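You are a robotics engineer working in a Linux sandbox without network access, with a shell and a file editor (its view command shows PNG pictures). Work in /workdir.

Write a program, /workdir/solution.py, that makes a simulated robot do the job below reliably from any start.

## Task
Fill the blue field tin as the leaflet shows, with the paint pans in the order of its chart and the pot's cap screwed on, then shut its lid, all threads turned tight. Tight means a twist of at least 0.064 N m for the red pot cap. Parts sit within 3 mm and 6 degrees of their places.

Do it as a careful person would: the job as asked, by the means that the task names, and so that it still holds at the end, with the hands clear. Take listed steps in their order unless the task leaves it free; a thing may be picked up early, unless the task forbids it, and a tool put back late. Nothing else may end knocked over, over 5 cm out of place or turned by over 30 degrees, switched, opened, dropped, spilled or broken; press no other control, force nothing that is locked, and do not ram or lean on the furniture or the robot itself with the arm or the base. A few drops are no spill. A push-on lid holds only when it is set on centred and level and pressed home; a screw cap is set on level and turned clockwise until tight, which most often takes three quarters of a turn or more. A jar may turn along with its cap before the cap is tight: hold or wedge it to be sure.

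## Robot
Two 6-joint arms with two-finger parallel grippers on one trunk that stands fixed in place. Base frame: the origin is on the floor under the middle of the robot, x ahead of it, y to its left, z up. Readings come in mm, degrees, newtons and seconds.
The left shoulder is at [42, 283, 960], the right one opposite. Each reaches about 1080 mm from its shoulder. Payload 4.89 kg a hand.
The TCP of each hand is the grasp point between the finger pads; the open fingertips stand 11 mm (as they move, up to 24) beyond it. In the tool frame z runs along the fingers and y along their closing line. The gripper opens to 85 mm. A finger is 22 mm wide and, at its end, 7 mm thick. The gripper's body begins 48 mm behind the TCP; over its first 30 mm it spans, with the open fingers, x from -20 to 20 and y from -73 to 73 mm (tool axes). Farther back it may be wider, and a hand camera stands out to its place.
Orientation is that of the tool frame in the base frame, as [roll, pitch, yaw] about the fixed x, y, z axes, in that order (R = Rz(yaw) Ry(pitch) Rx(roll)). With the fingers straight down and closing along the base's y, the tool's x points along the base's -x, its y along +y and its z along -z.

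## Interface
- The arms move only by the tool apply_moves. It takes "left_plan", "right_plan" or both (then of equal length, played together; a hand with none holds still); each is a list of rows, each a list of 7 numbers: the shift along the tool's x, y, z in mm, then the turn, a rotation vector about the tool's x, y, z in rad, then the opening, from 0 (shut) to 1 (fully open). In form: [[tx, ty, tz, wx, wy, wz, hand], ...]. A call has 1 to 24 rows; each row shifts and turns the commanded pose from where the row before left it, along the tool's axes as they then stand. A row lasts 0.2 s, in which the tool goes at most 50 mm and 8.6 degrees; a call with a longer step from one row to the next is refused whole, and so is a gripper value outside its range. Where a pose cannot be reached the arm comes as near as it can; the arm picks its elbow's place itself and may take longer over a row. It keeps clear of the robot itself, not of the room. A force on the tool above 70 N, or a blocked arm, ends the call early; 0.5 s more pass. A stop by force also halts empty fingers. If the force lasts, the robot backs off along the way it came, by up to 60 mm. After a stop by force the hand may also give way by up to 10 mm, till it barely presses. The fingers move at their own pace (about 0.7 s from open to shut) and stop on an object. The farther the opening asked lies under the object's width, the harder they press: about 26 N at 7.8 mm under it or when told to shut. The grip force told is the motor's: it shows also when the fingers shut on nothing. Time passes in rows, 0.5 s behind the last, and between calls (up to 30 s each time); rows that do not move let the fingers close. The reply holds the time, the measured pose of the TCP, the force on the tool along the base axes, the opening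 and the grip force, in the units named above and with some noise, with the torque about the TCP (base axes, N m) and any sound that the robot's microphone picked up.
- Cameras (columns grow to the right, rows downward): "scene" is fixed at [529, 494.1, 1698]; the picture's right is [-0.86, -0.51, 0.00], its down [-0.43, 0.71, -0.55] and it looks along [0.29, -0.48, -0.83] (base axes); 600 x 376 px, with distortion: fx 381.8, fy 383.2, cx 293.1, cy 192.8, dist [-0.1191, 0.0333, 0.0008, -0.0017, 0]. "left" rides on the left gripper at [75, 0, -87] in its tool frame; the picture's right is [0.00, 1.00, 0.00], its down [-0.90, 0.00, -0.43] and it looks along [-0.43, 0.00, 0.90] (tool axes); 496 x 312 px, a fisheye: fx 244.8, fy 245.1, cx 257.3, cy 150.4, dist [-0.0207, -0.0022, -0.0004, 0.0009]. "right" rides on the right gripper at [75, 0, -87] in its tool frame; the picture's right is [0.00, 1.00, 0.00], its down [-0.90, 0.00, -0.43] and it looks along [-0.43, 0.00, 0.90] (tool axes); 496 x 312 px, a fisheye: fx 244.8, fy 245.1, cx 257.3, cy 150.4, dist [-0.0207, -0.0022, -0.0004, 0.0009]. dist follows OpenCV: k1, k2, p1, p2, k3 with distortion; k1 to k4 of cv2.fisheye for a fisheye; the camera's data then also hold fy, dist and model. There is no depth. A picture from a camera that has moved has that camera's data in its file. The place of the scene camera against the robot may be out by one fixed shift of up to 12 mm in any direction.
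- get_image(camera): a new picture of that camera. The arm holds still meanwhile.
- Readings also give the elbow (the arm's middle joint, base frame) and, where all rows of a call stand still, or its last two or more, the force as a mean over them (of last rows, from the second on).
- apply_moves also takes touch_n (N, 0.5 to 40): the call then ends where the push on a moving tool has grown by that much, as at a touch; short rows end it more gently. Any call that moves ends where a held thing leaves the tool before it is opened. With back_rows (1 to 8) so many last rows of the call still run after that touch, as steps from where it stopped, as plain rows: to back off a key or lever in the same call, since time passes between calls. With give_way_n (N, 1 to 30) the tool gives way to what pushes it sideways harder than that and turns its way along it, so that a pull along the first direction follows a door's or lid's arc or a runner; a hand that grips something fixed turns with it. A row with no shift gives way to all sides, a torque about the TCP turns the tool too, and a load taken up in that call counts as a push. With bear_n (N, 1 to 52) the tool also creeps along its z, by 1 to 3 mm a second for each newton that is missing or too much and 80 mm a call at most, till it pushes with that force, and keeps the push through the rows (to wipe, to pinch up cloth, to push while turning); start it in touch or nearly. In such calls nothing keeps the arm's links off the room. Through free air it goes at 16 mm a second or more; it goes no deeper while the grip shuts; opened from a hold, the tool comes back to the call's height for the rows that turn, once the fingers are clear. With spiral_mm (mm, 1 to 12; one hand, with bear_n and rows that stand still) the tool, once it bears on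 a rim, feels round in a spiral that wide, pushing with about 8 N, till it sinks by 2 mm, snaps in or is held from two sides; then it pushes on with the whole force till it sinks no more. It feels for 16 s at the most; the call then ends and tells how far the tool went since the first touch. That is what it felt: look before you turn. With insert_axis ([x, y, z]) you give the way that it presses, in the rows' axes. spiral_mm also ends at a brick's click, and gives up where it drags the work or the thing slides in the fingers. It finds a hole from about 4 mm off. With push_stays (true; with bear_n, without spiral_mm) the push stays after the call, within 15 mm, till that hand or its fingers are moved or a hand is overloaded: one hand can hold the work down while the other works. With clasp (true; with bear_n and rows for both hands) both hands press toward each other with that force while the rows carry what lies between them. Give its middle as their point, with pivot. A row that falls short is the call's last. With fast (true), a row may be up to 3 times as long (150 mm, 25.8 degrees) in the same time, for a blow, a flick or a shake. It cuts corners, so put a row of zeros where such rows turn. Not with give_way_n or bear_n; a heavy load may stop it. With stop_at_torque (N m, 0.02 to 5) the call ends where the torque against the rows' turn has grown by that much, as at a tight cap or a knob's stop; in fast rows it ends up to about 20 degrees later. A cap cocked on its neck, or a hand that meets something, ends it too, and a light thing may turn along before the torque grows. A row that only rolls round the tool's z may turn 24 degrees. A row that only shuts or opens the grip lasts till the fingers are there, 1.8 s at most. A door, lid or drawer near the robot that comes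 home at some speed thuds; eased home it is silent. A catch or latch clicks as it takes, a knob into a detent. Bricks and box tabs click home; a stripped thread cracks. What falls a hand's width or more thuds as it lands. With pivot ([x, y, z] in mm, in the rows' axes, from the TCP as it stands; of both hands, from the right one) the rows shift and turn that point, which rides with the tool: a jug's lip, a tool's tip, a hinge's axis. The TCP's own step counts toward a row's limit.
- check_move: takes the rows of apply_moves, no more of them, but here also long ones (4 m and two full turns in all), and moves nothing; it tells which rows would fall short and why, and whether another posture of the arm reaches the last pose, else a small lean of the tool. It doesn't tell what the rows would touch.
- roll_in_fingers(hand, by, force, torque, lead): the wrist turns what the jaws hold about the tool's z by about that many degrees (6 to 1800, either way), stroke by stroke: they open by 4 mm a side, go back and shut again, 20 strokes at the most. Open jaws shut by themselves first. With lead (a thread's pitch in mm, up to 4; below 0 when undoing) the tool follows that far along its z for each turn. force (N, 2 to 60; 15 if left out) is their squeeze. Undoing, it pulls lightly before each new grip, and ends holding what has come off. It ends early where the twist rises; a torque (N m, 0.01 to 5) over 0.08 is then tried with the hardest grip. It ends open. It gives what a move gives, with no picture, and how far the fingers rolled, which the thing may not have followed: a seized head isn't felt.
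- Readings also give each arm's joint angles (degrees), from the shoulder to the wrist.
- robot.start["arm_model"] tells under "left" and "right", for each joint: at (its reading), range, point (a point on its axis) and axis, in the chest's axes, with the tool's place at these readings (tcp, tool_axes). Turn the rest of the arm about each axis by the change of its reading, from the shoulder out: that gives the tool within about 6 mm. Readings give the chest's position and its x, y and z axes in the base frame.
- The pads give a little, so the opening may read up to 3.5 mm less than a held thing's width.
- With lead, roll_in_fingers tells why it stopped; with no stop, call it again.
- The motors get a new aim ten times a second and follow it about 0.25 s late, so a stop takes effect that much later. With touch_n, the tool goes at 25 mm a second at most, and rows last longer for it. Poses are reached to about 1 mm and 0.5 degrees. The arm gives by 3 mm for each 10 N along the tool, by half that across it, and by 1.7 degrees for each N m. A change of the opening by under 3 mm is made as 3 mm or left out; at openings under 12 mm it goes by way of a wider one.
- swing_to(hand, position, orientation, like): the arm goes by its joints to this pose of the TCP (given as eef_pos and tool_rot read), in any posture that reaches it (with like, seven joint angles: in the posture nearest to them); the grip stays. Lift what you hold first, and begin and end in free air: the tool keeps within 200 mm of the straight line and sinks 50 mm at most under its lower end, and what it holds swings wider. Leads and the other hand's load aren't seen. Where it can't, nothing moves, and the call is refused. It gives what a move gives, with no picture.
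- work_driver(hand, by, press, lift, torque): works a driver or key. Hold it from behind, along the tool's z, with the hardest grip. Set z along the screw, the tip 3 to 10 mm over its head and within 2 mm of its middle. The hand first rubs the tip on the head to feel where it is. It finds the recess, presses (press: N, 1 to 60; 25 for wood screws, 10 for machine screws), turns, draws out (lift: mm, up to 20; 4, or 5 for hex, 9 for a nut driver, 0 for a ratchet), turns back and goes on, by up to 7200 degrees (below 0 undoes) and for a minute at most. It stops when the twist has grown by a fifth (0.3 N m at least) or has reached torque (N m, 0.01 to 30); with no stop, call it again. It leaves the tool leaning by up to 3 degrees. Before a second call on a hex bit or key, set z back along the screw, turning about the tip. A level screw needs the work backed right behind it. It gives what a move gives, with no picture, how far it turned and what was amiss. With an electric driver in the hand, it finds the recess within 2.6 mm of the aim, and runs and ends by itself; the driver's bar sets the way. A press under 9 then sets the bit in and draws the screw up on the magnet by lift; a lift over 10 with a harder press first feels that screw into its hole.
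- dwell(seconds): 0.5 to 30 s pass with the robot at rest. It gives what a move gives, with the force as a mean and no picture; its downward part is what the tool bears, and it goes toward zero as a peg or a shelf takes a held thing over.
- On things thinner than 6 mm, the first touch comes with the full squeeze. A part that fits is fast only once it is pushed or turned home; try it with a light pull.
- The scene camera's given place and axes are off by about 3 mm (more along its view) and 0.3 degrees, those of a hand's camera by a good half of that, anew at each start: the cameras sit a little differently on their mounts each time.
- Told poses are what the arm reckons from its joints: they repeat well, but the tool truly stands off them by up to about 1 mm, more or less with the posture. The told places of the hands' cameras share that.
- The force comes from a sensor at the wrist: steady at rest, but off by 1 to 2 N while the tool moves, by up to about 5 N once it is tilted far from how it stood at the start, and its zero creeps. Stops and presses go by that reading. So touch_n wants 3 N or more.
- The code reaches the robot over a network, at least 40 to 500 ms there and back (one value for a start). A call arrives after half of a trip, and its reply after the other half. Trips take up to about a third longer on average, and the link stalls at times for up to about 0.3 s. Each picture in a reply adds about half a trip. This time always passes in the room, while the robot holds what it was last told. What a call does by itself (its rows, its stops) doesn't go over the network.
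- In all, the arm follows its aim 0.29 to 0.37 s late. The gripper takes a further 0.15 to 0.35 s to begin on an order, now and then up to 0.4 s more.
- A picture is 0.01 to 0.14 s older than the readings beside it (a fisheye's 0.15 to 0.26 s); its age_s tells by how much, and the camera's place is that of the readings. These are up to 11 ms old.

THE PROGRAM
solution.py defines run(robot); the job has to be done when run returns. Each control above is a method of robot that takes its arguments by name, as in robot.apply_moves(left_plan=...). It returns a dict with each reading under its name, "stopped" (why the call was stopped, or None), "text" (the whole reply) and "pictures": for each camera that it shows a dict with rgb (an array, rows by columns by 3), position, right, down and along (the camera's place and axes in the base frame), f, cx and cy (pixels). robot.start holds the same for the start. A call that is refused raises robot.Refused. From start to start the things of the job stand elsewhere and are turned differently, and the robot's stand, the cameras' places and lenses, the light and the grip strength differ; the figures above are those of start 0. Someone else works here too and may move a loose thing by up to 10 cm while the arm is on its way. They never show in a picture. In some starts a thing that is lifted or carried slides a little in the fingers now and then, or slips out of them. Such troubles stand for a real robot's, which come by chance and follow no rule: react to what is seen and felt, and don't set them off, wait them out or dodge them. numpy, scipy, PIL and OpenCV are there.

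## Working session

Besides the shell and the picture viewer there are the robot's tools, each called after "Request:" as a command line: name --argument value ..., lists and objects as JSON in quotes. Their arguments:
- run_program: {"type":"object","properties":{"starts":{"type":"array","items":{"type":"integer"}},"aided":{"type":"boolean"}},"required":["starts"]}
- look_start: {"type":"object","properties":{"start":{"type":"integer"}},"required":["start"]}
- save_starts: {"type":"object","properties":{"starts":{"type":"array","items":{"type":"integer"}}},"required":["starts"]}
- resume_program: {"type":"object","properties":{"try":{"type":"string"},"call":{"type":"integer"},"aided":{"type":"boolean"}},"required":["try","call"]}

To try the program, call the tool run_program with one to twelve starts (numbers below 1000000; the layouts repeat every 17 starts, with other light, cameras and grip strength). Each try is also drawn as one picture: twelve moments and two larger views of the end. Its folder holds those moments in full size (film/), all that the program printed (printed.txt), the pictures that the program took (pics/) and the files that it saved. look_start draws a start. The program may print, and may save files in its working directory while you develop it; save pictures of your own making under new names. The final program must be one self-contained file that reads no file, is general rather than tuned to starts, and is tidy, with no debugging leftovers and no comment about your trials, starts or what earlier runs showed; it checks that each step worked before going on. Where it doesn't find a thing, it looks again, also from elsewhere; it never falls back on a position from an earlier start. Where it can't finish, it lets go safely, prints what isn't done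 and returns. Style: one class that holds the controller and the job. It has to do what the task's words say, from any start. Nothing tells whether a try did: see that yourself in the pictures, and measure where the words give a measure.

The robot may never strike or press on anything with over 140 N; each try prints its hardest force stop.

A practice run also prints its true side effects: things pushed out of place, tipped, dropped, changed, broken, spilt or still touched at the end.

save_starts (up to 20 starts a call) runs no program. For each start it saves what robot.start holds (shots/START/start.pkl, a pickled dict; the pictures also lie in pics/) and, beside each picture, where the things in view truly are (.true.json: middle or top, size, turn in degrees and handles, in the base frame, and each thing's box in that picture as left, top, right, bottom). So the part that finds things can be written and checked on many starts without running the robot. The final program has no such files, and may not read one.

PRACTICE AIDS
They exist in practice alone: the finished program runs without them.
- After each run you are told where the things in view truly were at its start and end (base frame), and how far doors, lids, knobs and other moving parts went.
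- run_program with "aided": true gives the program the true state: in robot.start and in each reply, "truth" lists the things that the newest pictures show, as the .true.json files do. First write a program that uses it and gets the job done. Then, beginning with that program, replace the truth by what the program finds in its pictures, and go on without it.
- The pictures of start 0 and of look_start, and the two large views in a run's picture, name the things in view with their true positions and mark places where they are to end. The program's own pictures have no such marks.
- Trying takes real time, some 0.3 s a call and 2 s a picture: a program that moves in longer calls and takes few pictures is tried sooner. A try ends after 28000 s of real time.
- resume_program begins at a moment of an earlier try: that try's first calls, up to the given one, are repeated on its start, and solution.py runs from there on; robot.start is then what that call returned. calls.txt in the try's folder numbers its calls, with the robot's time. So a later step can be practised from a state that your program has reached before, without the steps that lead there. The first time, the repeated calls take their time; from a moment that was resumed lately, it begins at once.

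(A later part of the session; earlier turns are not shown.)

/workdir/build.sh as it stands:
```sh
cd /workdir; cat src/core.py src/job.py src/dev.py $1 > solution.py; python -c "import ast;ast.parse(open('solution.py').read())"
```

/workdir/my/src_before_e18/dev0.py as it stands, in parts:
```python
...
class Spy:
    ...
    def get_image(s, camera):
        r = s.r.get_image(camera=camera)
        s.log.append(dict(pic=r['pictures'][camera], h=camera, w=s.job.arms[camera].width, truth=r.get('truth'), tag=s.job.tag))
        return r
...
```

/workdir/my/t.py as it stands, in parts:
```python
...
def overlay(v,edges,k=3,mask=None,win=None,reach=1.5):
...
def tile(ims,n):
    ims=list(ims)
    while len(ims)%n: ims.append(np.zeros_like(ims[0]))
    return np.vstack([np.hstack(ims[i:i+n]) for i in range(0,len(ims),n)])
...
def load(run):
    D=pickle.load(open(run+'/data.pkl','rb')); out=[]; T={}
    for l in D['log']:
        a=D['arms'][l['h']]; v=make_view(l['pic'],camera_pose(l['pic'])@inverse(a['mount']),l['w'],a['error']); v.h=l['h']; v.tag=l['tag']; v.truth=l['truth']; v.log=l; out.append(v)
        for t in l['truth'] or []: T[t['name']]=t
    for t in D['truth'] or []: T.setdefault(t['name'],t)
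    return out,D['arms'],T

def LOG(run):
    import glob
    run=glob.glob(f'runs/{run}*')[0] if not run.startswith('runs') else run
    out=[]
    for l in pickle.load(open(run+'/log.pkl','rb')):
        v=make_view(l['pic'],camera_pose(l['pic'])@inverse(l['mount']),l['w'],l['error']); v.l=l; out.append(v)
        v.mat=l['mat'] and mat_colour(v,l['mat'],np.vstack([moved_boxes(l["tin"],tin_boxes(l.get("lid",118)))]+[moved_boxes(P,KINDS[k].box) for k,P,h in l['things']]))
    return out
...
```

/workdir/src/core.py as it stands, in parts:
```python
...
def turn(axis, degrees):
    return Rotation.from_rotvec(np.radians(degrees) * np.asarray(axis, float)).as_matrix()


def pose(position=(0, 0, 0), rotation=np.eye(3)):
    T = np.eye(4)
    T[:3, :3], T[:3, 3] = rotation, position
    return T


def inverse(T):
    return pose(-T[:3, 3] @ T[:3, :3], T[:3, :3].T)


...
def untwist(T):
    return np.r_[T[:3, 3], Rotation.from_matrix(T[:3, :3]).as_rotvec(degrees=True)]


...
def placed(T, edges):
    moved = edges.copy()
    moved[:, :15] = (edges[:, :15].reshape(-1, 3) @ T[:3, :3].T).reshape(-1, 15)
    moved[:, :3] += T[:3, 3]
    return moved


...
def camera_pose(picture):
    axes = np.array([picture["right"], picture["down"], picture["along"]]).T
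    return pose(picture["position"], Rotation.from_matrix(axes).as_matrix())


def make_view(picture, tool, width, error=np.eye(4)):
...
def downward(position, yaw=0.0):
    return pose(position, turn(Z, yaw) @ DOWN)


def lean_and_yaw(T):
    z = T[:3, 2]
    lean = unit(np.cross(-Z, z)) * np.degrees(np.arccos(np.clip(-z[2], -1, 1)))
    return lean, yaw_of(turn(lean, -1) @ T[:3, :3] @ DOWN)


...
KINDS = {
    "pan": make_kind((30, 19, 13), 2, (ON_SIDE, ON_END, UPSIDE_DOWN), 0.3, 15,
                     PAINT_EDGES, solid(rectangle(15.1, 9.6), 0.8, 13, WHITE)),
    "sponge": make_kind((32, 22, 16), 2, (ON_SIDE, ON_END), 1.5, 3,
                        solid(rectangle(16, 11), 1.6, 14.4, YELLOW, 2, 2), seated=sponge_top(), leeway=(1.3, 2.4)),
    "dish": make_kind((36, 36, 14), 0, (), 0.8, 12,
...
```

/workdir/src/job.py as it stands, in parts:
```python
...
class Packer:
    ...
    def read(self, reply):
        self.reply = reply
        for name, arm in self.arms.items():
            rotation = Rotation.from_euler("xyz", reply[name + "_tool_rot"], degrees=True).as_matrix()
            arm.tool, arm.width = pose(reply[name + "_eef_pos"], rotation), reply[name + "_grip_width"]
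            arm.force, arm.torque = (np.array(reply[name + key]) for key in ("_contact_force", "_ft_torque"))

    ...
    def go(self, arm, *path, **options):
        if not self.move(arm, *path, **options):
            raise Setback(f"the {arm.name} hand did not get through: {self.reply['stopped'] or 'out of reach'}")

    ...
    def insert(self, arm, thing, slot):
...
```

```bash
cd /workdir; cat > my/b7.py <<'E'
import sys; sys.path.insert(0,'my')
from t import *
import glob,re
ims=[]
for r in sys.argv[1:]:
    r='runs/'+r
    N=open(r+'/notes.txt').read().split('\n'); k=[i for i,x in enumerate(N) if 'check brush' in x]
    c=N[k[0]]; L=LOG(r); n=int(re.search(r'p(\d+)',c).group(1))
    for i in (n-4,n-3,n-2):
        v=L[i]; l=L[i+1].l if i<n-2 else v.l
        if i==n-4:
            T=[T for kind,T,h in L[i+1].l['things'] if kind=='brush'][0]
        else: T=v.tool@L[n-2].l['held']
        print(r,i,v.l['w'],(inverse(v.tool)@T)[:3,3], v.l['truth'] and [t for t in v.l['truth'] if 'brush' in t['name']])
        ims.append(overlay(v,placed(T,KINDS['brush'].edges),3)[:, 520:1020])
cv2.imwrite('pics/b7.png',tile(ims,len(ims) if len(ims)<=3 else 3))
E
python my/b7.py 029_start76
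```

```text
runs/029_start76 155 24.8 [-1.97  1.57 66.18] []
runs/029_start76 156 10.8 [-2.14 -0.24 23.92] []
runs/029_start76 157 10.8 [-2.14 -0.24 23.92] []
```

View /workdir/pics/b7.png

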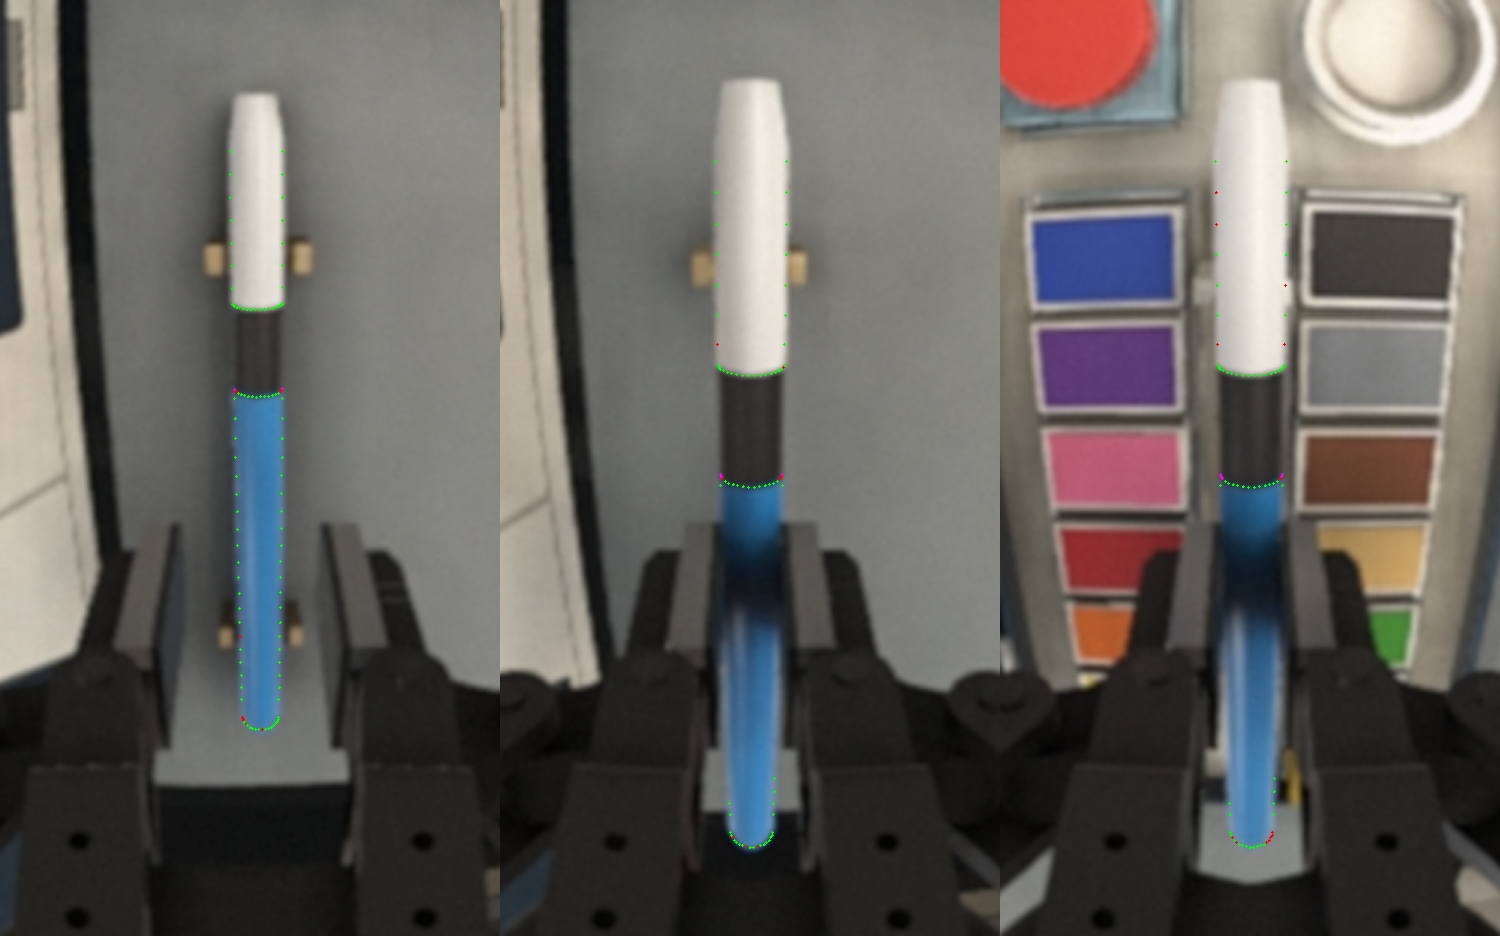

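```bash
cd /workdir; cat > my/b8.py <<'E'
import sys; sys.path.insert(0,'my')
from t import *
import glob,os
for r in sorted(glob.glob('runs/0*')):
    if not os.path.exists(r+'/log.pkl'): continue
    try: L=pickle.load(open(r+'/log.pkl','rb'))
    except Exception as e: continue
    n=sum(1 for l in L if l.get('truth') and any('brush' in t['name'] for t in l['truth']))
    if n: print(r,len(L),n,sum(1 for l in L if any(k=='brush' and h for k,T,h in l.get('things',[]))))
E
python my/b8.py; ls runs/031_start113; cat runs/031_start113/printed.txt | tail -5
```

```text
runs/016_start22 67 2 0
runs/020_start31 269 65 0
runs/021_start35 213 21 0
runs/021_start37 172 150 0
runs/021_start42 120 28 0
runs/021_start44 196 52 0
runs/024_start54 146 47 2
runs/026_start55 117 59 2
runs/026_start57 168 6 2
runs/026_start58 115 30 2
runs/026_start60 116 41 2
runs/027_start56 110 4 0
runs/027_start64 134 48 2
runs/027_start69 116 21 2
runs/027_start70 126 23 2
runs/029_start68 127 20 2
runs/029_start71 127 44 2
runs/029_start75 134 27 2
runs/029_start76 168 43 4
runs/029_start80 123 1 2
runs/029_start96 168 41 2
calls.txt
film
film.png
log.pkl
notes.txt
pics
printed.txt
solution.py
state
The tin is filled and shut.
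real 2978 s, 1105 calls, 246 pictures
```

```bash
cd /workdir; cat > my/b8.py <<'E'
import sys; sys.path.insert(0,'my')
from t import *
import glob,os
for r in ['024_start54','026_start55','026_start58','026_start60','027_start64','027_start69','027_start70','029_start68','029_start71','029_start75','029_start76','029_start96']:
    L=pickle.load(open('runs/'+r+'/log.pkl','rb'))
    k=[i for i,l in enumerate(L) if any(k=='brush' and h for k,T,h in l.get('things',[]))]
    tr=[(i,t) for i,l in enumerate(L) for t in l['truth'] or [] if 'brush' in t['name']]
    print(r,k,[i for i,t in tr][-8:], tr[-1][1])
E
python my/b8.py
```

```text
024_start54 [141, 142] [41, 42, 43, 44, 46, 47, 54, 55] {'name': 'blue water brush', 'centre': [903.0, 285.0, 769.0], 'size': [11.0, 11.0, 170.0], 'yaw': 180.0, 'tilt': 90, 'foot_top_z': [763.0, 776.0]}
026_start55 [112, 113] [83, 86, 87, 89, 90, 94, 95, 96] {'name': 'blue water brush', 'centre': [853.0, 185.0, 769.0], 'size': [11.0, 11.0, 170.0], 'yaw': 180.0, 'tilt': 90, 'foot_top_z': [763.0, 776.0]}
026_start58 [110, 111] [59, 60, 61, 62, 63, 64, 76, 79] {'name': 'blue water brush', 'centre': [903.0, 135.0, 769.0], 'size': [11.0, 11.0, 170.0], 'yaw': 180.0, 'tilt': 90, 'foot_top_z': [763.0, 776.0]}
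026_start60 [111, 112] [72, 73, 74, 75, 77, 78, 79, 95] {'name': 'blue water brush', 'centre': [853.0, 135.0, 769.0], 'size': [11.0, 11.0, 170.0], 'yaw': 180.0, 'tilt': 90, 'foot_top_z': [763.0, 776.0]}
027_start64 [129, 130] [99, 103, 104, 105, 106, 107, 108, 109] {'name': 'blue water brush', 'centre': [803.0, 184.0, 769.0], 'size': [11.0, 11.0, 170.0], 'yaw': 180.0, 'tilt': 90, 'foot_top_z': [763.0, 776.0]}
027_start69 [111, 112] [38, 39, 40, 41, 42, 45, 46, 47] {'name': 'blue water brush', 'centre': [903.0, 235.0, 769.0], 'size': [11.0, 11.0, 170.0], 'yaw': 180.0, 'tilt': 90, 'foot_top_z': [763.0, 776.0]}
027_start70 [121, 122] [35, 36, 37, 38, 40, 41, 42, 43] {'name': 'blue water brush', 'centre': [852.0, 185.0, 769.0], 'size': [11.0, 11.0, 170.0], 'yaw': 180.0, 'tilt': 90, 'foot_top_z': [763.0, 776.0]}
029_start68 [122, 123] [44, 59, 61, 62, 63, 66, 67, 73] {'name': 'blue water brush', 'centre': [903.0, 185.0, 769.0], 'size': [11.0, 11.0, 170.0], 'yaw': 180.0, 'tilt': 90, 'foot_top_z': [763.0, 776.0]}
029_start71 [122, 123] [38, 39, 40, 41, 42, 43, 44, 45] {'name': 'blue water brush', 'centre': [902.0, 285.0, 769.0], 'size': [11.0, 11.0, 170.0], 'yaw': 180.0, 'tilt': 90, 'foot_top_z': [763.0, 775.0]}
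029_start75 [129, 130] [58, 59, 60, 61, 63, 64, 76, 79] {'name': 'blue water brush', 'centre': [903.0, 135.0, 769.0], 'size': [11.0, 11.0, 170.0], 'yaw': 180.0, 'tilt': 90, 'foot_top_z': [763.0, 776.0]}
029_start76 [156, 157, 163, 164] [114, 115, 116, 117, 118, 121, 122, 123] {'name': 'blue water brush', 'centre': [803.0, 235.0, 769.0], 'size': [11.0, 11.0, 170.0], 'yaw': 180.0, 'tilt': 90, 'foot_top_z': [763.0, 776.0]}
029_start96 [163, 164] [87, 88, 92, 93, 94, 107, 108, 109] {'name': 'blue water brush', 'centre': [903.0, 235.0, 769.0], 'size': [11.0, 11.0, 170.0], 'yaw': 180.0, 'tilt': 90, 'foot_top_z': [763.0, 776.0]}
```

```bash
cd /workdir; cat > my/b8.py <<'E'
import sys; sys.path.insert(0,'my')
from t import *
import glob,os,re
E=KINDS['brush'].edges
for r in ['024_start54','026_start55','026_start58','026_start60','027_start64','027_start69','027_start70','029_start68','029_start71','029_start75','029_start76','029_start96']:
    L=pickle.load(open('runs/'+r+'/log.pkl','rb'))
    k=[i for i,l in enumerate(L) if any(k=='brush' and h for k,T,h in l.get('things',[]))]
    tr=[(i,t) for i,l in enumerate(L) for t in l['truth'] or [] if 'brush' in t['name']]
    l=L[k[0]]; T=[T for kind,T,h in l['things'] if kind=='brush'][0]
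    c=np.array(tr[-1][1]['centre']); 
    v=make_view(l['pic'],camera_pose(l['pic'])@inverse(l['mount']),l['w'],l['error'])
    H=L[k[1]]['held']
    N=open('runs/'+r+'/notes.txt').read().split('\n'); ch=[x for x in N if 'check brush' in x]
    tins=[t for ll in L[:k[0]] for t in ll['truth'] or [] if 'tin' in t['name'] and 'lid' not in t['name']]
    print(r,'est-true',T[:3,3]-c,'brush x',T[:3,0].round(),'tool x',v.tool[:3,0].round(),'H',H[:3,3],'held-true',(v.tool@H)[:2,3]-c[:2],'tin est-true',l['tin'][:2,3]-np.array(tins[-1]['centre'])[:2] if tins else None, untwist(l['error']),ch[0][-40:] if ch else '')
print(tins[-1])
E
python my/b8.py
```

```text
024_start54 est-true [ 1.89 -0.41  0.15] brush x [ 0.  1. -0.] tool x [-0. -1.  0.] H [-1.4  -0.08 23.84] held-true [3.15 0.31] tin est-true [-1.3  -0.84] [ 1.52  0.5  -0.6  -0.09 -0.01 -0.01] ush 0.82 [-1.  -0.3 -0.3 -0.   1.  -0.1]
026_start55 est-true [ 0.64  0.31 -1.07] brush x [-0.  1. -0.] tool x [ 0. -1.  0.] H [-0.27  1.01 23.72] held-true [1.26 0.9 ] tin est-true [-1.94  0.35] [-2.32  1.08  3.14 -0.17 -0.18 -0.06] ush 0.83 [-0.5 -0.2 -0.1 -0.   0.7 -0.1]
026_start58 est-true [ 0.45  0.87 -0.26] brush x [ 0.  1. -0.] tool x [-0. -1.  0.] H [ 1.1   0.89 23.72] held-true [-0.05  1.52] tin est-true [-1.13  0.23] [-2.03 -0.68  3.83  0.17 -0.15 -0.01] ush 0.83 [-0.  -0.2 -0.2 -0.   0.8 -0.1]
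026_start60 est-true [ 0.91  1.   -0.69] brush x [-0.  1. -0.] tool x [ 0. -1.  0.] H [-0.23  1.08 23.87] held-true [1.57 1.29] tin est-true [-1.51  0.94] [-0.04 -0.43  1.5  -0.2  -0.18 -0.03] ush 0.82 [-0.9 -0.2  0.5 -0.   0.7  0. ]
027_start64 est-true [ 1.79 -0.24 -0.89] brush x [ 0.  1. -0.] tool x [-0. -1.  0.] H [-1.78 -1.14 23.49] held-true [ 2.53 -0.27] tin est-true [-1.06 -0.21] [-0.98  1.33  0.94 -0.09 -0.2  -0.04] ush 0.82 [-2.3 -0.1 -0.6  0.   0.8 -0.2]
027_start69 est-true [ 0.68 -1.72  0.16] brush x [ 0.  1. -0.] tool x [-0. -1.  0.] H [-1.31 -1.1  23.32] held-true [ 0.77 -1.78] tin est-true [-1.54  0.1 ] [ 0.54 -1.    1.65 -0.42  0.15 -0.03] ush 0.84 [-1.6  0.4 -0.2 -0.   0.7  0.1]
027_start70 est-true [ 0.28  0.85 -0.21] brush x [ 0.  1. -0.] tool x [-0. -1.  0.] H [ 1.46  1.22 23.71] held-true [-0.63  1.16] tin est-true [-1.76  0.63] [-1.69 -0.48  2.42  0.03 -0.1  -0.02] ush 0.84 [ 1.7 -0.1  0.1 -0.   0.7 -0. ]
029_start68 est-true [ 0.9  -1.55 -0.97] brush x [ 0.  1. -0.] tool x [-0. -1.  0.] H [-1.31 -0.99 23.93] held-true [ 0.01 -0.75] tin est-true [-0.58 -0.87] [ 1.01  2.08  0.34 -0.15 -0.05  0.  ] ush 0.84 [-1.8  0.5  0.  -0.   0.8 -0.1]
029_start71 est-true [ 1.41 -1.3   0.13] brush x [ 0.  1. -0.] tool x [ 0. -1.  0.] H [-1.05 -1.17 23.98] held-true [ 1.3  -1.46] tin est-true [-0.79  0.28] [ 1.51  1.79  1.46 -0.01 -0.01 -0.01] ush 0.87 [-1.7  0.1 -0.3 -0.   0.  -0. ]
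029_start75 est-true [ 0.77 -1.01  0.48] brush x [0. 1. 0.] tool x [0. 1. 0.] H [-0.19 -0.67 23.48] held-true [ 1.45 -0.99] tin est-true [-0.19 -1.27] [-0.26  0.06 -1.96 -0.13 -0.08 -0.  ] ush 0.81 [ 0.2 -0.   0.2 -0.  -0.8  0.1]
029_start76 est-true [ 1.51  0.13 -1.37] brush x [ 0.  1. -0.] tool x [-0. -1.  0.] H [-2.14 -0.24 23.92] held-true [2.38 0.53] tin est-true [-1.06  0.53] [ 3.07  0.37 -3.14 -0.13 -0.07 -0.04] ush 0.83 [-2.7 -0.2 -0.  -0.   0.  -0. ]
029_start96 est-true [ 0.71 -1.7  -0.24] brush x [ 0.  1. -0.] tool x [-0.  1.  0.] H [ 0.34 -0.83 23.08] held-true [ 0.46 -2.09] tin est-true [1.99 0.  ] [-0.34  0.54  0.32  0.09 -0.25 -0.08] ush 0.86 [ 1.8  0.1  0.1 -0.  -0.  -0.1]
{'name': 'blue field tin', 'centre': [867.0, -18.0, 769.0], 'size': [232.0, 125.0, 22.0], 'yaw': 89.0, 'tilt': 0, 'foot_top_z': [758.0, 780.0]}
```

```bash
cd /workdir; awk '/PLAN brush/{p=1} p' runs/029_start76/notes.txt | cut -c1-200 | head -30; cat > my/b8.py <<'E'
import sys; sys.path.insert(0,'my')
from t import *
import glob,os,re
E=KINDS['brush'].edges
for r in ['027_start64','027_start70','029_start76','031_start113','031_start110']:
    L=pickle.load(open('runs/'+r+'/log.pkl','rb'))
    k=[i for i,l in enumerate(L) if any(k=='brush' and h for k,T,h in l.get('things',[]))]
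    print(r)
    for i in range(k[0]-1,k[0]+3):
        l=L[i]; T=[T for kind,T,h in l['things'] if kind=='brush'][0]
        tool=camera_pose(l['pic'])@inverse(l['mount'])
        print(i,'T',T[:3,3],'tool',tool[:3,3],np.r_[lean_and_yaw(tool)],l['held'] is not None and l['held'][:3,3], l['pic'].get('age_s'))
E
python my/b8.py
```

```text
 672  1275 p154 PLAN brush left True 3.01 flat [-0.7  0.8  0.  89.5] [-0.  -0.   0.  90.1] 25.00 [ 0.   0.  23.9]
 675  1285 p155 close look 0.87 flat 1.06 [ 0.8  1.1  0.4  0.  -0.1  0.4]
 680  1292 p155 gripped 10.80 23.10 [ 0.6 -0.1 -0.1 -0.1 -0.   0.1]
 682  1294 p156 held 0.84 [-1.6 -0.2 -0.1  0.  -0.7 -0. ]
 684  1298 p157 held 0.80 [ 0.1  0.  -0.1  0.   0.4  0. ]
 684  1298 p157 tin 0.85 [ 1.9 -1.  -0.2]
 690  1308 p157 pressed [-1.   0.2 -1.9] [-0.9  0.1 -2.1] [-1.7  1.   7.4] [-2.  4. -1.] 89.83
 696  1315 p159 tin 0.69 [0.1 0.  0. ]
 696  1315 p159 check brush 0.83 [-2.7 -0.2 -0.  -0.   0.  -0. ]
 700  1323 p161 close look 0.82 flat 0.69 [ 0.2  0.  -1.2  0.3 -0.3 -0. ]
 700  1323 p161 PLAN brush left True 7.67 flat [-0.4 -0.5  0.  89.8] [-0.  -0.   0.  89.9] 25.00 [ 0.   0.  23.9]
 702  1330 p162 close look 0.83 flat 0.58 [ 0.   0.   0.   0.3  0.1 -0. ]
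 707  1336 p162 gripped 10.80 20.10 [ 0.3 -0.  -0.4 -0.2  0.2  0.1]
 709  1338 p163 held 0.82 [-1.6 -0.3 -0.1  0.  -0.   0.1]
 711  1340 p164 held 0.84 [-0.  -0.  -0.  -0.  -0.1  0. ]
 711  1340 p164 tin 0.87 [ 0.6 -0.1 -0.1]
 717  1350 p164 pressed [-0.   0.6  0. ] [-0.   0.1 -1.2] [-1.8  1.3  8. ] [-11.  17.   2.] 89.77
 723  1358 p166 tin 0.70 [ 0.6 -0.  -0. ]
 723  1358 p166 check brush 0.82 [-1.9 -0.2  0.2 -0.   0.7 -0.1]
 723  1358 p166 SAVED brush
 726  1366 p167 tin 0.84 [-1.1  0.8  0.1]
 733      REPLY right joints allow a turn about the tool's z of: [180.0, -170.0] | heard: thud
 736  1400 p167 felt [0.7 1.1 5. ] [-0.6 -1.8  1.8]
 737  1402 p167 felt [0.7 1.  5. ] [ 0.1 -1.5  1.4]
 738  1404 p167 lid -0.12
027_start64
128 T [805.2  182.89 768.05] tool [806.78 181.72 833.67] [-1.28  0.48  0.   89.21] False 0.237
129 T [804.79 183.76 768.11] tool [804.7  182.46 822.22] [-1.25  0.77  0.   89.77] [ 0.19  0.   23.69] 0.224
130 T [805.53 183.73 798.68] tool [692.43 -49.71 821.3 ] [-0.39  0.16  0.   90.33] [-1.78 -1.14 23.49] 0.231
131 T [694.84 -46.78 776.41] tool [658.95 -80.11 838.32] [ 0.09  0.   -0.   74.86] False 0.226
027_start70
120 T [851.71 185.43 769.12] tool [854.7  186.9  831.64] [ 0.26  0.38 -0.   89.71] False 0.208
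121 T [852.28 185.85 768.79] tool [852.52 187.97 823.09] [-0.85 -0.2   0.   89.77] [ 0.04  0.   23.81] 0.209
122 T [851.37 186.16 799.4 ] tool [740.95 -38.26 819.71] [-0.23 -0.26  0.   89.81] [ 1.46  1.22 23.71] 0.204
123 T [738.36 -40.06 777.39] tool [704.95 -70.94 837.09] [-0.04 -0.38  0.   75.01] False 0.193
029_start76
155 T [805.63 234.28 767.27] tool [806.63 233.85 833.81] [-0.61  0.5   0.   89.3 ] False 0.243
156 T [804.51 235.13 767.63] tool [805.52 233.63 821.59] [-0.56  0.93  0.   89.8 ] [-0.58  0.   24.07] 0.215
157 T [805.38 235.53 797.65] tool [691.77   4.05 820.63] [-0.68 -0.05  0.   89.86] [-2.14 -0.24 23.92] 0.233
158 T [692.9    7.47 775.72] tool [660.29 -25.76 837.88] [ 0.01  0.1  -0.   74.82] False 0.226
031_start113
240 T [904.82 234.57 768.39] tool [904.04 233.07 828.25] [-1.3  -0.24  0.   88.68] False 0.157
241 T [905.28 235.4  768.18] tool [906.42 235.22 822.64] [-0.83 -0.43  0.   90.17] [ 0.16  0.   24.62] 0.187
242 T [906.36 236.03 798.22] tool [818.37 -10.81 822.13] [  0.83   0.11  -0.   -90.08] [-1.17  0.24 24.4 ] 0.163
243 T [816.55 -13.24 776.39] tool [853.9   20.57 836.32] [   0.21   -0.06    0.   -105.65] False 0.18
031_start110
139 T [800.84 234.08 769.55] tool [799.62 233.14 838.61] [ -0.3    0.56   0.   -89.87] False 0.225
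140 T [800.58 234.08 769.87] tool [799.24 232.91 822.23] [  0.13   0.56  -0.   -90.3 ] [-0.19  0.   24.43] 0.207
141 T [798.78 234.56 797.52] tool [684.45   2.34 822.98] [ -0.43   0.28   0.   -89.72] [ 1.6  -0.22 24.71] 0.224Traceback (most recent call last):
  File "/workdir/my/b8.py", line 10, in <module>
    l=L[i]; T=[T for kind,T,h in l['things'] if kind=='brush'][0]
              ~~~~~~~~~~~~~~~~~~~~~~~~~~~~~~~~~~~~~~~~~~~~~~~~^^^
IndexError: list index out of range
```

```bash
cd /workdir; head -c 1200 runs/027_start70/calls.txt; ls runs/027_start70/pics | head; cat > my/b8.py <<'E'
import sys; sys.path.insert(0,'my')
from t import *
import glob,os,re
for r in sorted(glob.glob('runs/02[79]*')+glob.glob('runs/031*')):
    N=open(r+'/notes.txt').read().split('\n'); arm=None; D={'left':[],'right':[]}; b=None
    for i,x in enumerate(N):
        if 'PLAN' in x: arm='left' if ' left ' in x else 'right'; name=x
        if 'gripped' in x and ' held ' in N[i+1]:
            h=np.array(re.findall(r'\[([^\]]*)\]',N[i+1])[0].split(),float)
            if 'brush' in name: b=h[:3]
            elif 'pan' in name: D[arm].append(h[:3])
    L=pickle.load(open(r+'/log.pkl','rb')); M={l['h']:l['mount'] for l in L}; E={l['h']:l['error'] for l in L}
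    print(r[5:].ljust(13),'brush',b,*[('%s n%d'%(a[0],len(D[a])),np.median(D[a],0)[:2].round(1).tolist(), M[a][:3,3].round(1).tolist(), untwist(E[a])[:3].round(1).tolist()) for a in D if D[a]])
E
python my/b8.py
```

```text
1 2.5 s apply_moves
2 4.9 s apply_moves
3 8.6 s apply_moves
4 8.7 s get_image
5 10.9 s apply_moves
6 11.0 s get_image
7 14.8 s apply_moves
8 15.0 s get_image
9 18.5 s apply_moves
10 18.7 s get_image
11 22.2 s apply_moves
12 22.3 s get_image
13 25.8 s apply_moves
14 26.0 s get_image
15 29.5 s apply_moves
16 30.7 s apply_moves
17 33.5 s apply_moves
18 34.9 s apply_moves
19 36.1 s apply_moves
20 37.9 s apply_moves
21 38.0 s get_image
22 40.4 s apply_moves
23 40.5 s get_image
24 42.8 s apply_moves
25 43.0 s get_image
26 44.9 s apply_moves
27 45.0 s get_image
28 47.1 s apply_moves
29 50.7 s apply_moves
30 50.9 s get_image
31 54.4 s apply_moves
32 54.5 s get_image
33 58.0 s apply_moves
34 58.1 s get_image
35 61.7 s apply_moves
36 61.8 s get_image
37 65.3 s apply_moves
38 66.6 s apply_moves
39 69.5 s apply_moves
40 70.8 s apply_moves
41 72.0 s apply_moves
42 73.9 s apply_moves
43 74.0 s get_image
44 76.5 s apply_moves
45 76.7 s get_image
46 79.0 s apply_moves
47 79.1 s get_image
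48 81.0 s apply_moves
49 81.2 s get_image
50 101.6 s apply_moves
51 101.8 s get_image
52 103.9 s apply_moves
53 104.1 s get_image
54 110.3 s apply_moves
55 111.5 s apply_moves
56 111.7 s get_image
57 112.8 s apply000_left.json
000_left.png
000_right.json
000_right.png
000_scene.json
000_scene.png
005_left.json
005_left.png
007_left.json
007_left.png
027_start56   brush None ('l n7', [-0.2, 0.0], [74.4, -0.7, -87.8], [-1.4, -0.8, 0.3]) ('r n6', [-0.3, 0.0], [74.6, 0.3, -88.2], [1.9, -0.1, 1.2])
027_start61   brush [ 1.5  0.1 -0. ] ('l n6', [0.8, 0.0], [76.4, -0.1, -88.0], [2.5, 1.0, -0.2]) ('r n7', [0.2, 0.0], [75.2, -0.3, -87.8], [-0.0, -1.2, 0.3])
027_start62   brush None ('l n17', [-0.7, 0.0], [74.1, 0.7, -88.1], [1.1, -1.2, 2.9]) ('r n9', [0.5, 0.0], [75.5, 0.2, -88.0], [-0.7, 0.9, 0.8])
027_start63   brush [ 1.6 -1.3  0. ] ('l n8', [-0.6, 0.0], [75.0, -1.2, -88.1], [0.6, 1.7, 1.0]) ('r n6', [-0.3, 0.0], [74.6, 0.3, -88.5], [-1.4, -0.6, 1.3])
027_start64   brush [-2.  -1.1 -0.2] ('l n8', [-0.2, 0.0], [74.0, -0.8, -88.0], [-1.0, 1.3, 0.9]) ('r n8', [-0.3, 0.0], [74.8, 0.6, -88.4], [-0.2, -0.2, 1.0])
027_start65   brush None ('l n6', [0.2, 0.0], [75.4, -0.7, -87.7], [1.4, 0.1, -2.3]) ('r n6', [-0.3, 0.0], [74.8, -0.3, -88.2], [1.5, 0.9, -1.7])
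027_start66   brush [ 0.5 -0.6 -0.2] ('l n6', [-0.6, 0.0], [74.8, -0.9, -87.9], [2.3, 0.8, -4.0]) ('r n6', [-0.1, 0.0], [74.9, 0.0, -88.1], [-1.6, -0.3, 0.5])
027_start67   brush [ 0.5  0.6 -0.1] ('l n6', [0.7, 0.0], [74.9, 0.8, -87.6], [0.7, 0.3, -2.2]) ('r n6', [-0.6, 0.0], [75.1, -0.1, -87.9], [2.5, -0.8, -2.3])
027_start69   brush [-1.4 -1.1 -0.1] ('l n7', [-0.3, 0.0], [74.8, -1.1, -88.2], [0.5, -1.0, 1.7]) ('r n6', [-0.2, 0.0], [74.7, 0.0, -88.2], [-0.7, 1.2, 3.7])
027_start70   brush [ 1.4  1.2 -0.1] ('l n6', [-1.5, 0.0], [75.4, 1.2, -88.4], [-1.7, -0.5, 2.4]) ('r n6', [0.4, 0.0], [75.7, 0.0, -88.1], [-0.1, 1.2, -0.6])
029_start68   brush [-1.9 -1.  -0.2] ('l n6', [-0.2, 0.0], [75.2, -1.1, -88.0], [1.0, 2.1, 0.3]) ('r n7', [-0.1, 0.0], [74.4, -0.2, -88.4], [-1.1, 0.1, 3.2])
029_start71   brush [-0.8 -1.2 -0.2] ('l n6', [0.4, 0.0], [74.9, -1.3, -87.9], [1.5, 1.8, 1.5]) ('r n7', [0.1, 0.0], [74.8, 0.1, -88.4], [-0.6, 0.8, -0.6])
029_start73   brush [1.7 1.3 0. ] ('l n7', [0.5, 0.0], [75.0, 1.2, -87.9], [-2.4, -1.1, 1.6]) ('r n6', [-0.2, 0.0], [75.6, 0.3, -88.4], [0.3, 0.4, 1.5])Traceback (most recent call last):
  File "/workdir/my/b8.py", line 9, in <module>
    h=np.array(re.findall(r'\[([^\]]*)\]',N[i+1])[0].split(),float)
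ValueError: could not convert string to float: '90.0,'
```

```bash
cd /workdir; grep -E 'PLAN|gripped|held|pressed' runs/027_start70/notes.txt | cut -c1-160 | head -50; cat runs/027_start70/pics/000_left.json; echo; cat runs/027_start70/pics/005_left.json; echo; cat start0/pics/000_left.json
```

```text
  53   104 p19  PLAN paint pan 1 right True 5.87 flat [ -0.    0.    0.  -83.5] [ 0.  -0.   0.  89.8] 38.00 [10.   0.  23.3]
  61   119 p20  gripped 30.10 22.10 [-0.2 -0.2  0.8 -0.2  0.2  0.3]
  63   121 p21  held 0.94 [ 1.   0.  -0.3 -0.  -0.6  0.3]
  65   127 p22  held 0.50 [-0.3 -0.1 -0.1 -0.  -2.4  0.3]
  71   137 p22  pressed [-0.1  0.2  4.1] [0.4 0.1 0.4] [-0.9 -0.7 14.6] [-4. 10.  1.] 90.21
  78   150 p24  PLAN paint pan 2 left True 3.49 flat [ 0.  -0.   0.   7.3] [ 0.  -0.   0.  89.7] 44.00 [-10.    0.   23.3]
  86   165 p25  gripped 30.10 22.20 [ 0.3 -0.4 -0.8  0.3 -0.1  0.2]
  88   167 p26  held 0.90 [-0.2  0.  -0.1 -0.  -0.6  0.1]
  90   170 p27  held 0.65 [-0.   0.  -0.2  0.  -0.9 -0.1]
  96   180 p27  pressed [ 0.5 -1.2  2.9] [ 0.4 -1.5 -0.2] [-1.6 -0.1 15.6] [ 9. 10.  2.] 89.69
 103   194 p29  PLAN paint pan 3 right True 0.55 flat [ -0.    0.    0.  -20.7] [ 0.  -0.   0.  89.8] 44.00 [ 0.   0.  23.3]
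 111   210 p30  gripped 30.10 22.10 [-0.2  0.2  0.6  0.   0.2 -0.3]
 113   212 p31  held 0.97 [-0.8 -0.   0.  -0.  -0.4  0.1]
 116   220 p32  held 0.57 [-0.1  0.   0.1 -0.  -0.1 -0. ]
 122   230 p32  pressed [0.3 0.  2.1] [ 0.8  0.1 -0.1] [-1.7 -0.4 15.4] [13.  8.  2.] 89.64
 129   243 p34  PLAN paint pan 4 left True 0.70 flat [  0.    0.   -0.  -50.3] [ 0.  -0.   0.  89.7] 44.00 [ 0.   0.  23.3]
 136   258 p35  gripped 30.10 22.90 [-0.1 -0.2 -0.1  0.2 -0.  -0.3]
 138   259 p36  held 0.88 [-1.5 -0.  -0.2 -0.1 -1.3  0.5]
 140   264 p37  held 0.87 [-0.   0.   0.  -0.1  0.8  0.3]
 145   273 p37  pressed [ 0.2 -1.   2.2] [ 0.4 -0.9 -0.2] [-1.  -0.6 15.8] [20. 16. -1.] 90.44
 151   282 p39  PLAN paint pan 5 left True 0.56 flat [-0.   0.   0.  21.2] [ 0.  -0.   0.  89.8] 44.00 [ 0.   0.  23.3]
 157   292 p40  gripped 30.10 21.60 [-0.4  0.1 -0.  -0.1  0.3  0.3]
 159   294 p41  held 0.92 [-0.2 -0.  -0.3 -0.  -1.6  0.2]
 161   297 p42  held 0.87 [ 0.2 -0.  -0.1  0.  -0.7 -0. ]
 167   307 p42  pressed [-0.3 -0.7  3.6] [ 0.5 -1.2  0.2] [-1.5  1.1 14.1] [-5. 18.  1.] 89.90
 173   315 p44  PLAN paint pan 6 right True 3.80 flat [-0.   0.   0.  70.7] [ 0.  -0.   0.  89.7] 44.00 [-10.    0.   23.3]
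 181   330 p45  gripped 30.10 22.30 [-0.9  0.5  0.   0.1  0.3 -0.3]
 183   332 p46  held 0.71 [ 0.2  0.  -0.  -0.1 -1.6  0.5]
 185   335 p47  held 0.90 [-0.2  0.   0.1 -0.  -1.4  0.3]
 190   344 p47  pressed [0.3 0.3 0.3] [ 0.6  0.  -0.5] [-1.8 -0.6 14.4] [9. 5. 2.] 90.22
 196   352 p49  PLAN paint pan 7 left True 3.83 flat [ -0.    0.    0.  -75.6] [ 0.  -0.   0.  89.7] 44.00 [10.   0.  23.3]
 203   366 p50  gripped 30.10 21.70 [-0.3 -0.2  0.1  0.1  0.3 -0.4]
 205   368 p51  held 0.55 [-1.6  0.1 -0.2 -0.  -1.   0.2]
 207   374 p52  held 0.50 [-0.1  0.  -0.1 -0.  -0.9  0.2]
 211   381 p52  pressed [ 0.6 -1.3  2.9] [ 0.8 -1.1  0. ] [-3.5  0.8 16. ] [-6.  0. -3.] 90.07
 217   393 p54  PLAN paint pan 8 right True 1.93 flat [  0.    0.   -0.  -55.2] [  0.   -0.    0.  -90.3] 44.00 [ 4.   0.  23.3]
 224   406 p55  gripped 30.10 22.30 [ 0.1  0.4 -0.1  0.2 -0.2 -0.1]
 226   408 p56  held 0.98 [ 0.6 -0.  -0.2 -0.  -0.1  0.2]
 228   412 p57  held 0.71 [-0.1  0.  -0.2  0.  -0.8 -0. ]
 233   421 p57  pressed [-0.2  0.4  0.8] [0.4 0.7 0.4] [-1.5 -0.7 14.7] [-9. 12.  1.] -90.26
 239   430 p59  PLAN paint pan 9 left True 9.25 flat [ -0.    0.    0.  -32.2] [ 0.  -0.   0.  89.6] 44.00 [-8.   0.  25.3]
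 246   444 p60  gripped 30.10 22.20 [ 0.   0.1 -0.3  0.4 -0.1 -0.1]
 248   446 p61  held 0.98 [-1.5 -0.  -0.2 -0.  -0.1  0.2]
 250   451 p62  held 0.97 [-0.1  0.   0.1 -0.  -1.4  0.2]
 255   460 p62  pressed [ 0.3 -0.9  2.9] [ 0.5 -1.6 -0.7] [-3.1  0.5 15.5] [6. 0. 3.] 89.97
 261   471 p64  PLAN paint pan 10 right True 0.68 flat [ 0.  0. -0. 45.] [ 0.  -0.   0.  89.7] 44.00 [ 0.   0.  23.3]
 269   486 p65  gripped 30.10 21.90 [-0.1 -0.4  0.2 -0.3  0.   0. ]
 271   488 p66  held 0.81 [ 0.8  0.  -0.1 -0.  -1.   0.2]
 273   493 p67  held 0.71 [ 0.1 -0.  -0.2 -0.  -0.5  0. ]
 279   503 p67  pressed [0.3 0.8 1.2] [0.9 1.  0.5] [-4.4 -1.5 13.3] [-9.  0.  2.] -90.20
{"position": [440.7, 219.2, 1170.2], "right": [0.0021, 1.0, 0.0015], "down": [0.9025, -0.0025, 0.4307], "along": [0.4307, 0.0005, -0.9025], "f": 244.8, "cx": 257.3, "cy": 150.4, "fy": 245.1, "dist": [-0.0207, -0.0022, -0.0004, 0.0009], "model": "fisheye", "age_s": 0.207}
{"position": [749.2, 156.0, 1137.2], "right": [1.0, -0.0029, 0.0003], "down": [-0.0027, -0.903, 0.4295], "along": [-0.001, -0.4295, -0.903], "f": 244.8, "cx": 257.3, "cy": 150.4, "fy": 245.1, "dist": [-0.0207, -0.0022, -0.0004, 0.0009], "model": "fisheye", "age_s": 0.207}
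{"position": [437.8, 225.2, 1122.6], "right": [0.0017, 1.0, 0.0001], "down": [0.9032, -0.0015, 0.4294], "along": [0.4294, -0.0007, -0.9032], "f": 244.8, "cx": 257.3, "cy": 150.4, "fy": 245.1, "dist": [-0.0207, -0.0022, -0.0004, 0.0009], "model": "fisheye", "age_s": 0.234}
```

```bash
cd /workdir; cat > my/x_mount.py <<'E'

def run(robot):
    Packer.note = lambda *a: None
    job = Packer(robot)
    for arm in job.arms.values():
        print(arm.name, 'start', untwist(inverse(pose([75,0,-87],turn(Y,-25.5)@turn(Z,90))) @ arm.mount).round(2).tolist(), arm.mount[:3,3].round(2).tolist())
        for p, yaw in (([700, 250 * arm.side, 900], 0), ([800, 200 * arm.side, 870], 90), ([800, 200 * arm.side, 900], 90), ([800, 200 * arm.side, 870], -90)):
            job.go(arm, downward(p, yaw), rest=2)
            before = arm.tool
            r = robot.get_image(camera=arm.name)
            job.read(r)
            M = inverse(arm.tool) @ camera_pose(r['pictures'][arm.name])
            print('  mount', M[:3,3].round(2).tolist(), 'rot vs start', untwist(inverse(arm.mount) @ M)[3:].round(2).tolist(), 'tool vs aim', untwist(inverse(arm.aim) @ arm.tool).round(2).tolist(), 'reply diff', untwist(inverse(before) @ arm.tool)[:3].round(2).tolist())
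        job.go(arm, downward([500, 450 * arm.side, 1000]))
E
sh build.sh my/x_mount.py
```

```text
(no output)
```

Request:
run_program --starts '[70,76]'

```text
start 70: the program crashed; ended at 3 s after 2 calls; force stops 0; side effects: none; picture: runs/032_start70/film.png
truly, at the start (base frame, mm): blue field tin middle [738.0, -55.0, 769.0], turned -90.0 degrees; yellow paint pan middle [723.0, -324.0, 764.0], turned 98.0 degrees; orange paint pan middle [670.0, 95.0, 764.0], turned -173.0 degrees; red paint pan middle [876.0, -247.0, 764.0], turned 159.0 degrees; pink paint pan middle [731.0, 106.0, 764.0], turned 130.0 degrees; purple paint pan middle [700.0, 157.0, 764.0], turned 21.0 degrees; blue paint pan middle [675.0, -319.0, 764.0], turned 71.0 degrees; teal paint pan middle [768.0, 197.0, 764.0], turned -75.0 degrees; green paint pan middle [750.0, -450.0, 756.0], turned -55.0 degrees; beige paint pan middle [730.0, 336.0, 756.0], turned 148.0 degrees; brown paint pan middle [799.0, -317.0, 764.0], turned 44.0 degrees; grey paint pan middle [868.0, -343.0, 764.0], turned -138.0 degrees; black paint pan middle [685.0, 281.0, 764.0], turned 152.0 degrees; small wiping sponge middle [803.0, 340.0, 758.0], turned 152.0 degrees; little mixing dish middle [775.0, 275.0, 765.0], turned -90.0 degrees; square water pot middle [828.0, -241.0, 770.0], turned -153.0 degrees
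truly, at the end (base frame, mm): blue field tin middle [738.0, -55.0, 769.0], turned -90.0 degrees; yellow paint pan middle [723.0, -324.0, 764.0], turned 98.0 degrees; orange paint pan middle [670.0, 95.0, 764.0], turned -173.0 degrees; red paint pan middle [876.0, -247.0, 764.0], turned 159.0 degrees; pink paint pan middle [731.0, 106.0, 764.0], turned 130.0 degrees; purple paint pan middle [700.0, 157.0, 764.0], turned 21.0 degrees; blue paint pan middle [675.0, -319.0, 764.0], turned 71.0 degrees; teal paint pan middle [768.0, 197.0, 764.0], turned -75.0 degrees; green paint pan middle [750.0, -450.0, 756.0], turned -55.0 degrees; beige paint pan middle [730.0, 336.0, 756.0], turned 148.0 degrees; brown paint pan middle [799.0, -317.0, 764.0], turned 44.0 degrees; grey paint pan middle [868.0, -343.0, 764.0], turned -138.0 degrees; black paint pan middle [685.0, 281.0, 764.0], turned 152.0 degrees; small wiping sponge middle [803.0, 340.0, 758.0], turned 152.0 degrees; little mixing dish middle [775.0, 275.0, 765.0], turned -90.0 degrees; square water pot middle [828.0, -241.0, 770.0], turned -153.0 degrees
left start [1.2, 0.24, -1.44, -0.01, 0.03, 0.14] [75.4, 1.2, -88.4]
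Traceback (most recent call last):
  File "solution.py", line 1764, in run
    job.read(r)
    ~~~~~~~~^^^
  File "solution.py", line 742, in read
    rotation = Rotation.from_euler("xyz", reply[name + "_tool_rot"], degrees=True).as_matrix()
                                          ~~~~~^^^^^^^^^^^^^^^^^^^^
KeyError: 'left_tool_rot'

start 76: the program crashed; ended at 2 s after 2 calls; force stops 0; side effects: none; picture: runs/032_start76/film.png
truly, at the start (base frame, mm): blue field tin middle [688.0, -5.0, 769.0], turned -90.0 degrees; yellow paint pan middle [687.0, -217.0, 764.0], turned -15.0 degrees; orange paint pan middle [657.0, 264.0, 764.0], turned -90.0 degrees; red paint pan middle [827.0, -288.0, 764.0], turned -83.0 degrees; pink paint pan middle [748.0, 336.0, 764.0], turned 126.0 degrees; purple paint pan middle [693.0, 185.0, 764.0], turned -13.0 degrees; blue paint pan middle [848.0, -139.0, 761.0], turned 153.0 degrees; teal paint pan middle [643.0, 178.0, 764.0], turned 113.0 degrees; green paint pan middle [762.0, -225.0, 764.0], turned -137.0 degrees; beige paint pan middle [735.0, 158.0, 764.0], turned 109.0 degrees; brown paint pan middle [626.0, -159.0, 764.0], turned 147.0 degrees; grey paint pan middle [708.0, -386.0, 756.0], turned -93.0 degrees; black paint pan middle [672.0, 379.0, 760.0], turned -67.0 degrees; small wiping sponge middle [623.0, 319.0, 766.0], turned -42.0 degrees; little mixing dish middle [804.0, 373.0, 762.0], turned 3.0 degrees; square water pot middle [811.0, -348.0, 770.0], turned -132.0 degrees
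truly, at the end (base frame, mm): blue field tin middle [688.0, -5.0, 769.0], turned -90.0 degrees; yellow paint pan middle [687.0, -217.0, 764.0], turned -15.0 degrees; orange paint pan middle [657.0, 264.0, 764.0], turned -90.0 degrees; red paint pan middle [827.0, -288.0, 764.0], turned -83.0 degrees; pink paint pan middle [748.0, 336.0, 764.0], turned 126.0 degrees; purple paint pan middle [693.0, 185.0, 764.0], turned -13.0 degrees; blue paint pan middle [848.0, -139.0, 761.0], turned 153.0 degrees; teal paint pan middle [643.0, 178.0, 764.0], turned 113.0 degrees; green paint pan middle [762.0, -225.0, 764.0], turned -137.0 degrees; beige paint pan middle [735.0, 158.0, 764.0], turned 109.0 degrees; brown paint pan middle [626.0, -159.0, 764.0], turned 147.0 degrees; grey paint pan middle [708.0, -386.0, 756.0], turned -93.0 degrees; black paint pan middle [672.0, 379.0, 760.0], turned -67.0 degrees; small wiping sponge middle [623.0, 319.0, 766.0], turned -42.0 degrees; little mixing dish middle [804.0, 373.0, 762.0], turned 3.0 degrees; square water pot middle [811.0, -348.0, 770.0], turned -132.0 degrees
left start [-0.4, 1.6, -0.57, 0.02, 0.04, -0.03] [73.8, -0.4, -88.2]
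Traceback (most recent call last):
  File "solution.py", line 1764, in run
    job.read(r)
    ~~~~~~~~^^^
  File "solution.py", line 742, in read
    rotation = Rotation.from_euler("xyz", reply[name + "_tool_rot"], degrees=True).as_matrix()
                                          ~~~~~^^^^^^^^^^^^^^^^^^^^
KeyError: 'left_tool_rot'
```

```bash
cd /workdir; sed -i 's/^            job.read(r)$/            job.move(arm, rest=1)/' my/x_mount.py; sh build.sh my/x_mount.py
```

```text
(no output)
```

Request:
run_program --starts '[70]'

```text
start 70: the program ran to its end; ended at 44 s after 28 calls; force stops 0; side effects: none; picture: runs/033_start70/film.png
truly, at the start (base frame, mm): blue field tin middle [738.0, -55.0, 769.0], turned -90.0 degrees; yellow paint pan middle [723.0, -324.0, 764.0], turned 98.0 degrees; orange paint pan middle [670.0, 95.0, 764.0], turned -173.0 degrees; red paint pan middle [876.0, -247.0, 764.0], turned 159.0 degrees; pink paint pan middle [731.0, 106.0, 764.0], turned 130.0 degrees; purple paint pan middle [700.0, 157.0, 764.0], turned 21.0 degrees; blue paint pan middle [675.0, -319.0, 764.0], turned 71.0 degrees; teal paint pan middle [768.0, 197.0, 764.0], turned -75.0 degrees; green paint pan middle [750.0, -450.0, 756.0], turned -55.0 degrees; beige paint pan middle [730.0, 336.0, 756.0], turned 148.0 degrees; brown paint pan middle [799.0, -317.0, 764.0], turned 44.0 degrees; grey paint pan middle [868.0, -343.0, 764.0], turned -138.0 degrees; black paint pan middle [685.0, 281.0, 764.0], turned 152.0 degrees; small wiping sponge middle [803.0, 340.0, 758.0], turned 152.0 degrees; little mixing dish middle [775.0, 275.0, 765.0], turned -90.0 degrees; square water pot middle [828.0, -241.0, 770.0],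 turned -153.0 degrees
truly, at the end (base frame, mm): blue field tin middle [738.0, -55.0, 769.0], turned -90.0 degrees; yellow paint pan middle [723.0, -324.0, 764.0], turned 98.0 degrees; orange paint pan middle [670.0, 95.0, 764.0], turned -173.0 degrees; red paint pan middle [876.0, -247.0, 764.0], turned 159.0 degrees; pink paint pan middle [731.0, 106.0, 764.0], turned 130.0 degrees; purple paint pan middle [700.0, 157.0, 764.0], turned 21.0 degrees; blue paint pan middle [675.0, -319.0, 764.0], turned 71.0 degrees; teal paint pan middle [768.0, 197.0, 764.0], turned -75.0 degrees; green paint pan middle [750.0, -450.0, 756.0], turned -55.0 degrees; beige paint pan middle [730.0, 336.0, 756.0], turned 148.0 degrees; brown paint pan middle [799.0, -317.0, 764.0], turned 44.0 degrees; grey paint pan middle [868.0, -343.0, 764.0], turned -138.0 degrees; black paint pan middle [685.0, 281.0, 764.0], turned 152.0 degrees; small wiping sponge middle [803.0, 340.0, 758.0], turned 152.0 degrees; little mixing dish middle [775.0, 275.0, 765.0], turned -90.0 degrees; square water pot middle [828.0, -241.0, 770.0], turned -153.0 degrees
left start [1.2, 0.24, -1.44, -0.01, 0.03, 0.14] [75.4, 1.2, -88.4]
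  mount [75.6, 1.6, -88.4] rot vs start [0.01, 0.0, 0.01] tool vs aim [0.4, 0.0, 0.6, 0.0, 0.0, 0.0] reply diff [0.0, 0.0, 0.0]
  mount [73.9, 0.4, -88.1] rot vs start [-0.11, -0.15, -0.12] tool vs aim [0.0, 0.0, 0.4, -0.3, -0.0, 0.2] reply diff [-0.0, 0.0, -0.1]
  mount [73.7, 0.4, -88.2] rot vs start [-0.1, -0.16, -0.1] tool vs aim [0.0, 0.0, 0.6, -0.3, -0.0, 0.2] reply diff [-0.0, -0.1, 0.1]
  mount [76.3, -0.57, -88.2] rot vs start [0.09, -0.02, -0.03] tool vs aim [0.1, 0.2, -0.1, 0.0, -0.0, -0.1] reply diff [0.0, 0.0, 0.0]
right start [0.0, -0.16, -1.29, -0.04, -0.0, 0.09] [75.7, 0.0, -88.1]
  mount [75.5, -0.2, -88.2] rot vs start [0.01, 0.01, -0.0] tool vs aim [0.0, 0.4, 0.8, -0.0, -0.0, 0.0] reply diff [0.0, -0.1, -0.1]
  mount [75.35, 0.61, -88.37] rot vs start [-0.02, -0.11, -0.1] tool vs aim [0.2, -0.1, 0.5, -0.2, 0.1, 0.0] reply diff [0.1, 0.0, 0.0]
  mount [75.45, 0.51, -88.47] rot vs start [-0.01, -0.11, -0.08] tool vs aim [0.3, 0.3, 0.8, -0.2, 0.1, 0.0] reply diff [0.0, 0.0, 0.0]
  mount [75.16, -0.39, -88.07] rot vs start [0.14, 0.06, 0.06] tool vs aim [-0.6, -0.4, -0.2, 0.1, 0.1, -0.2] reply diff [-0.0, 0.0, 0.1]
```

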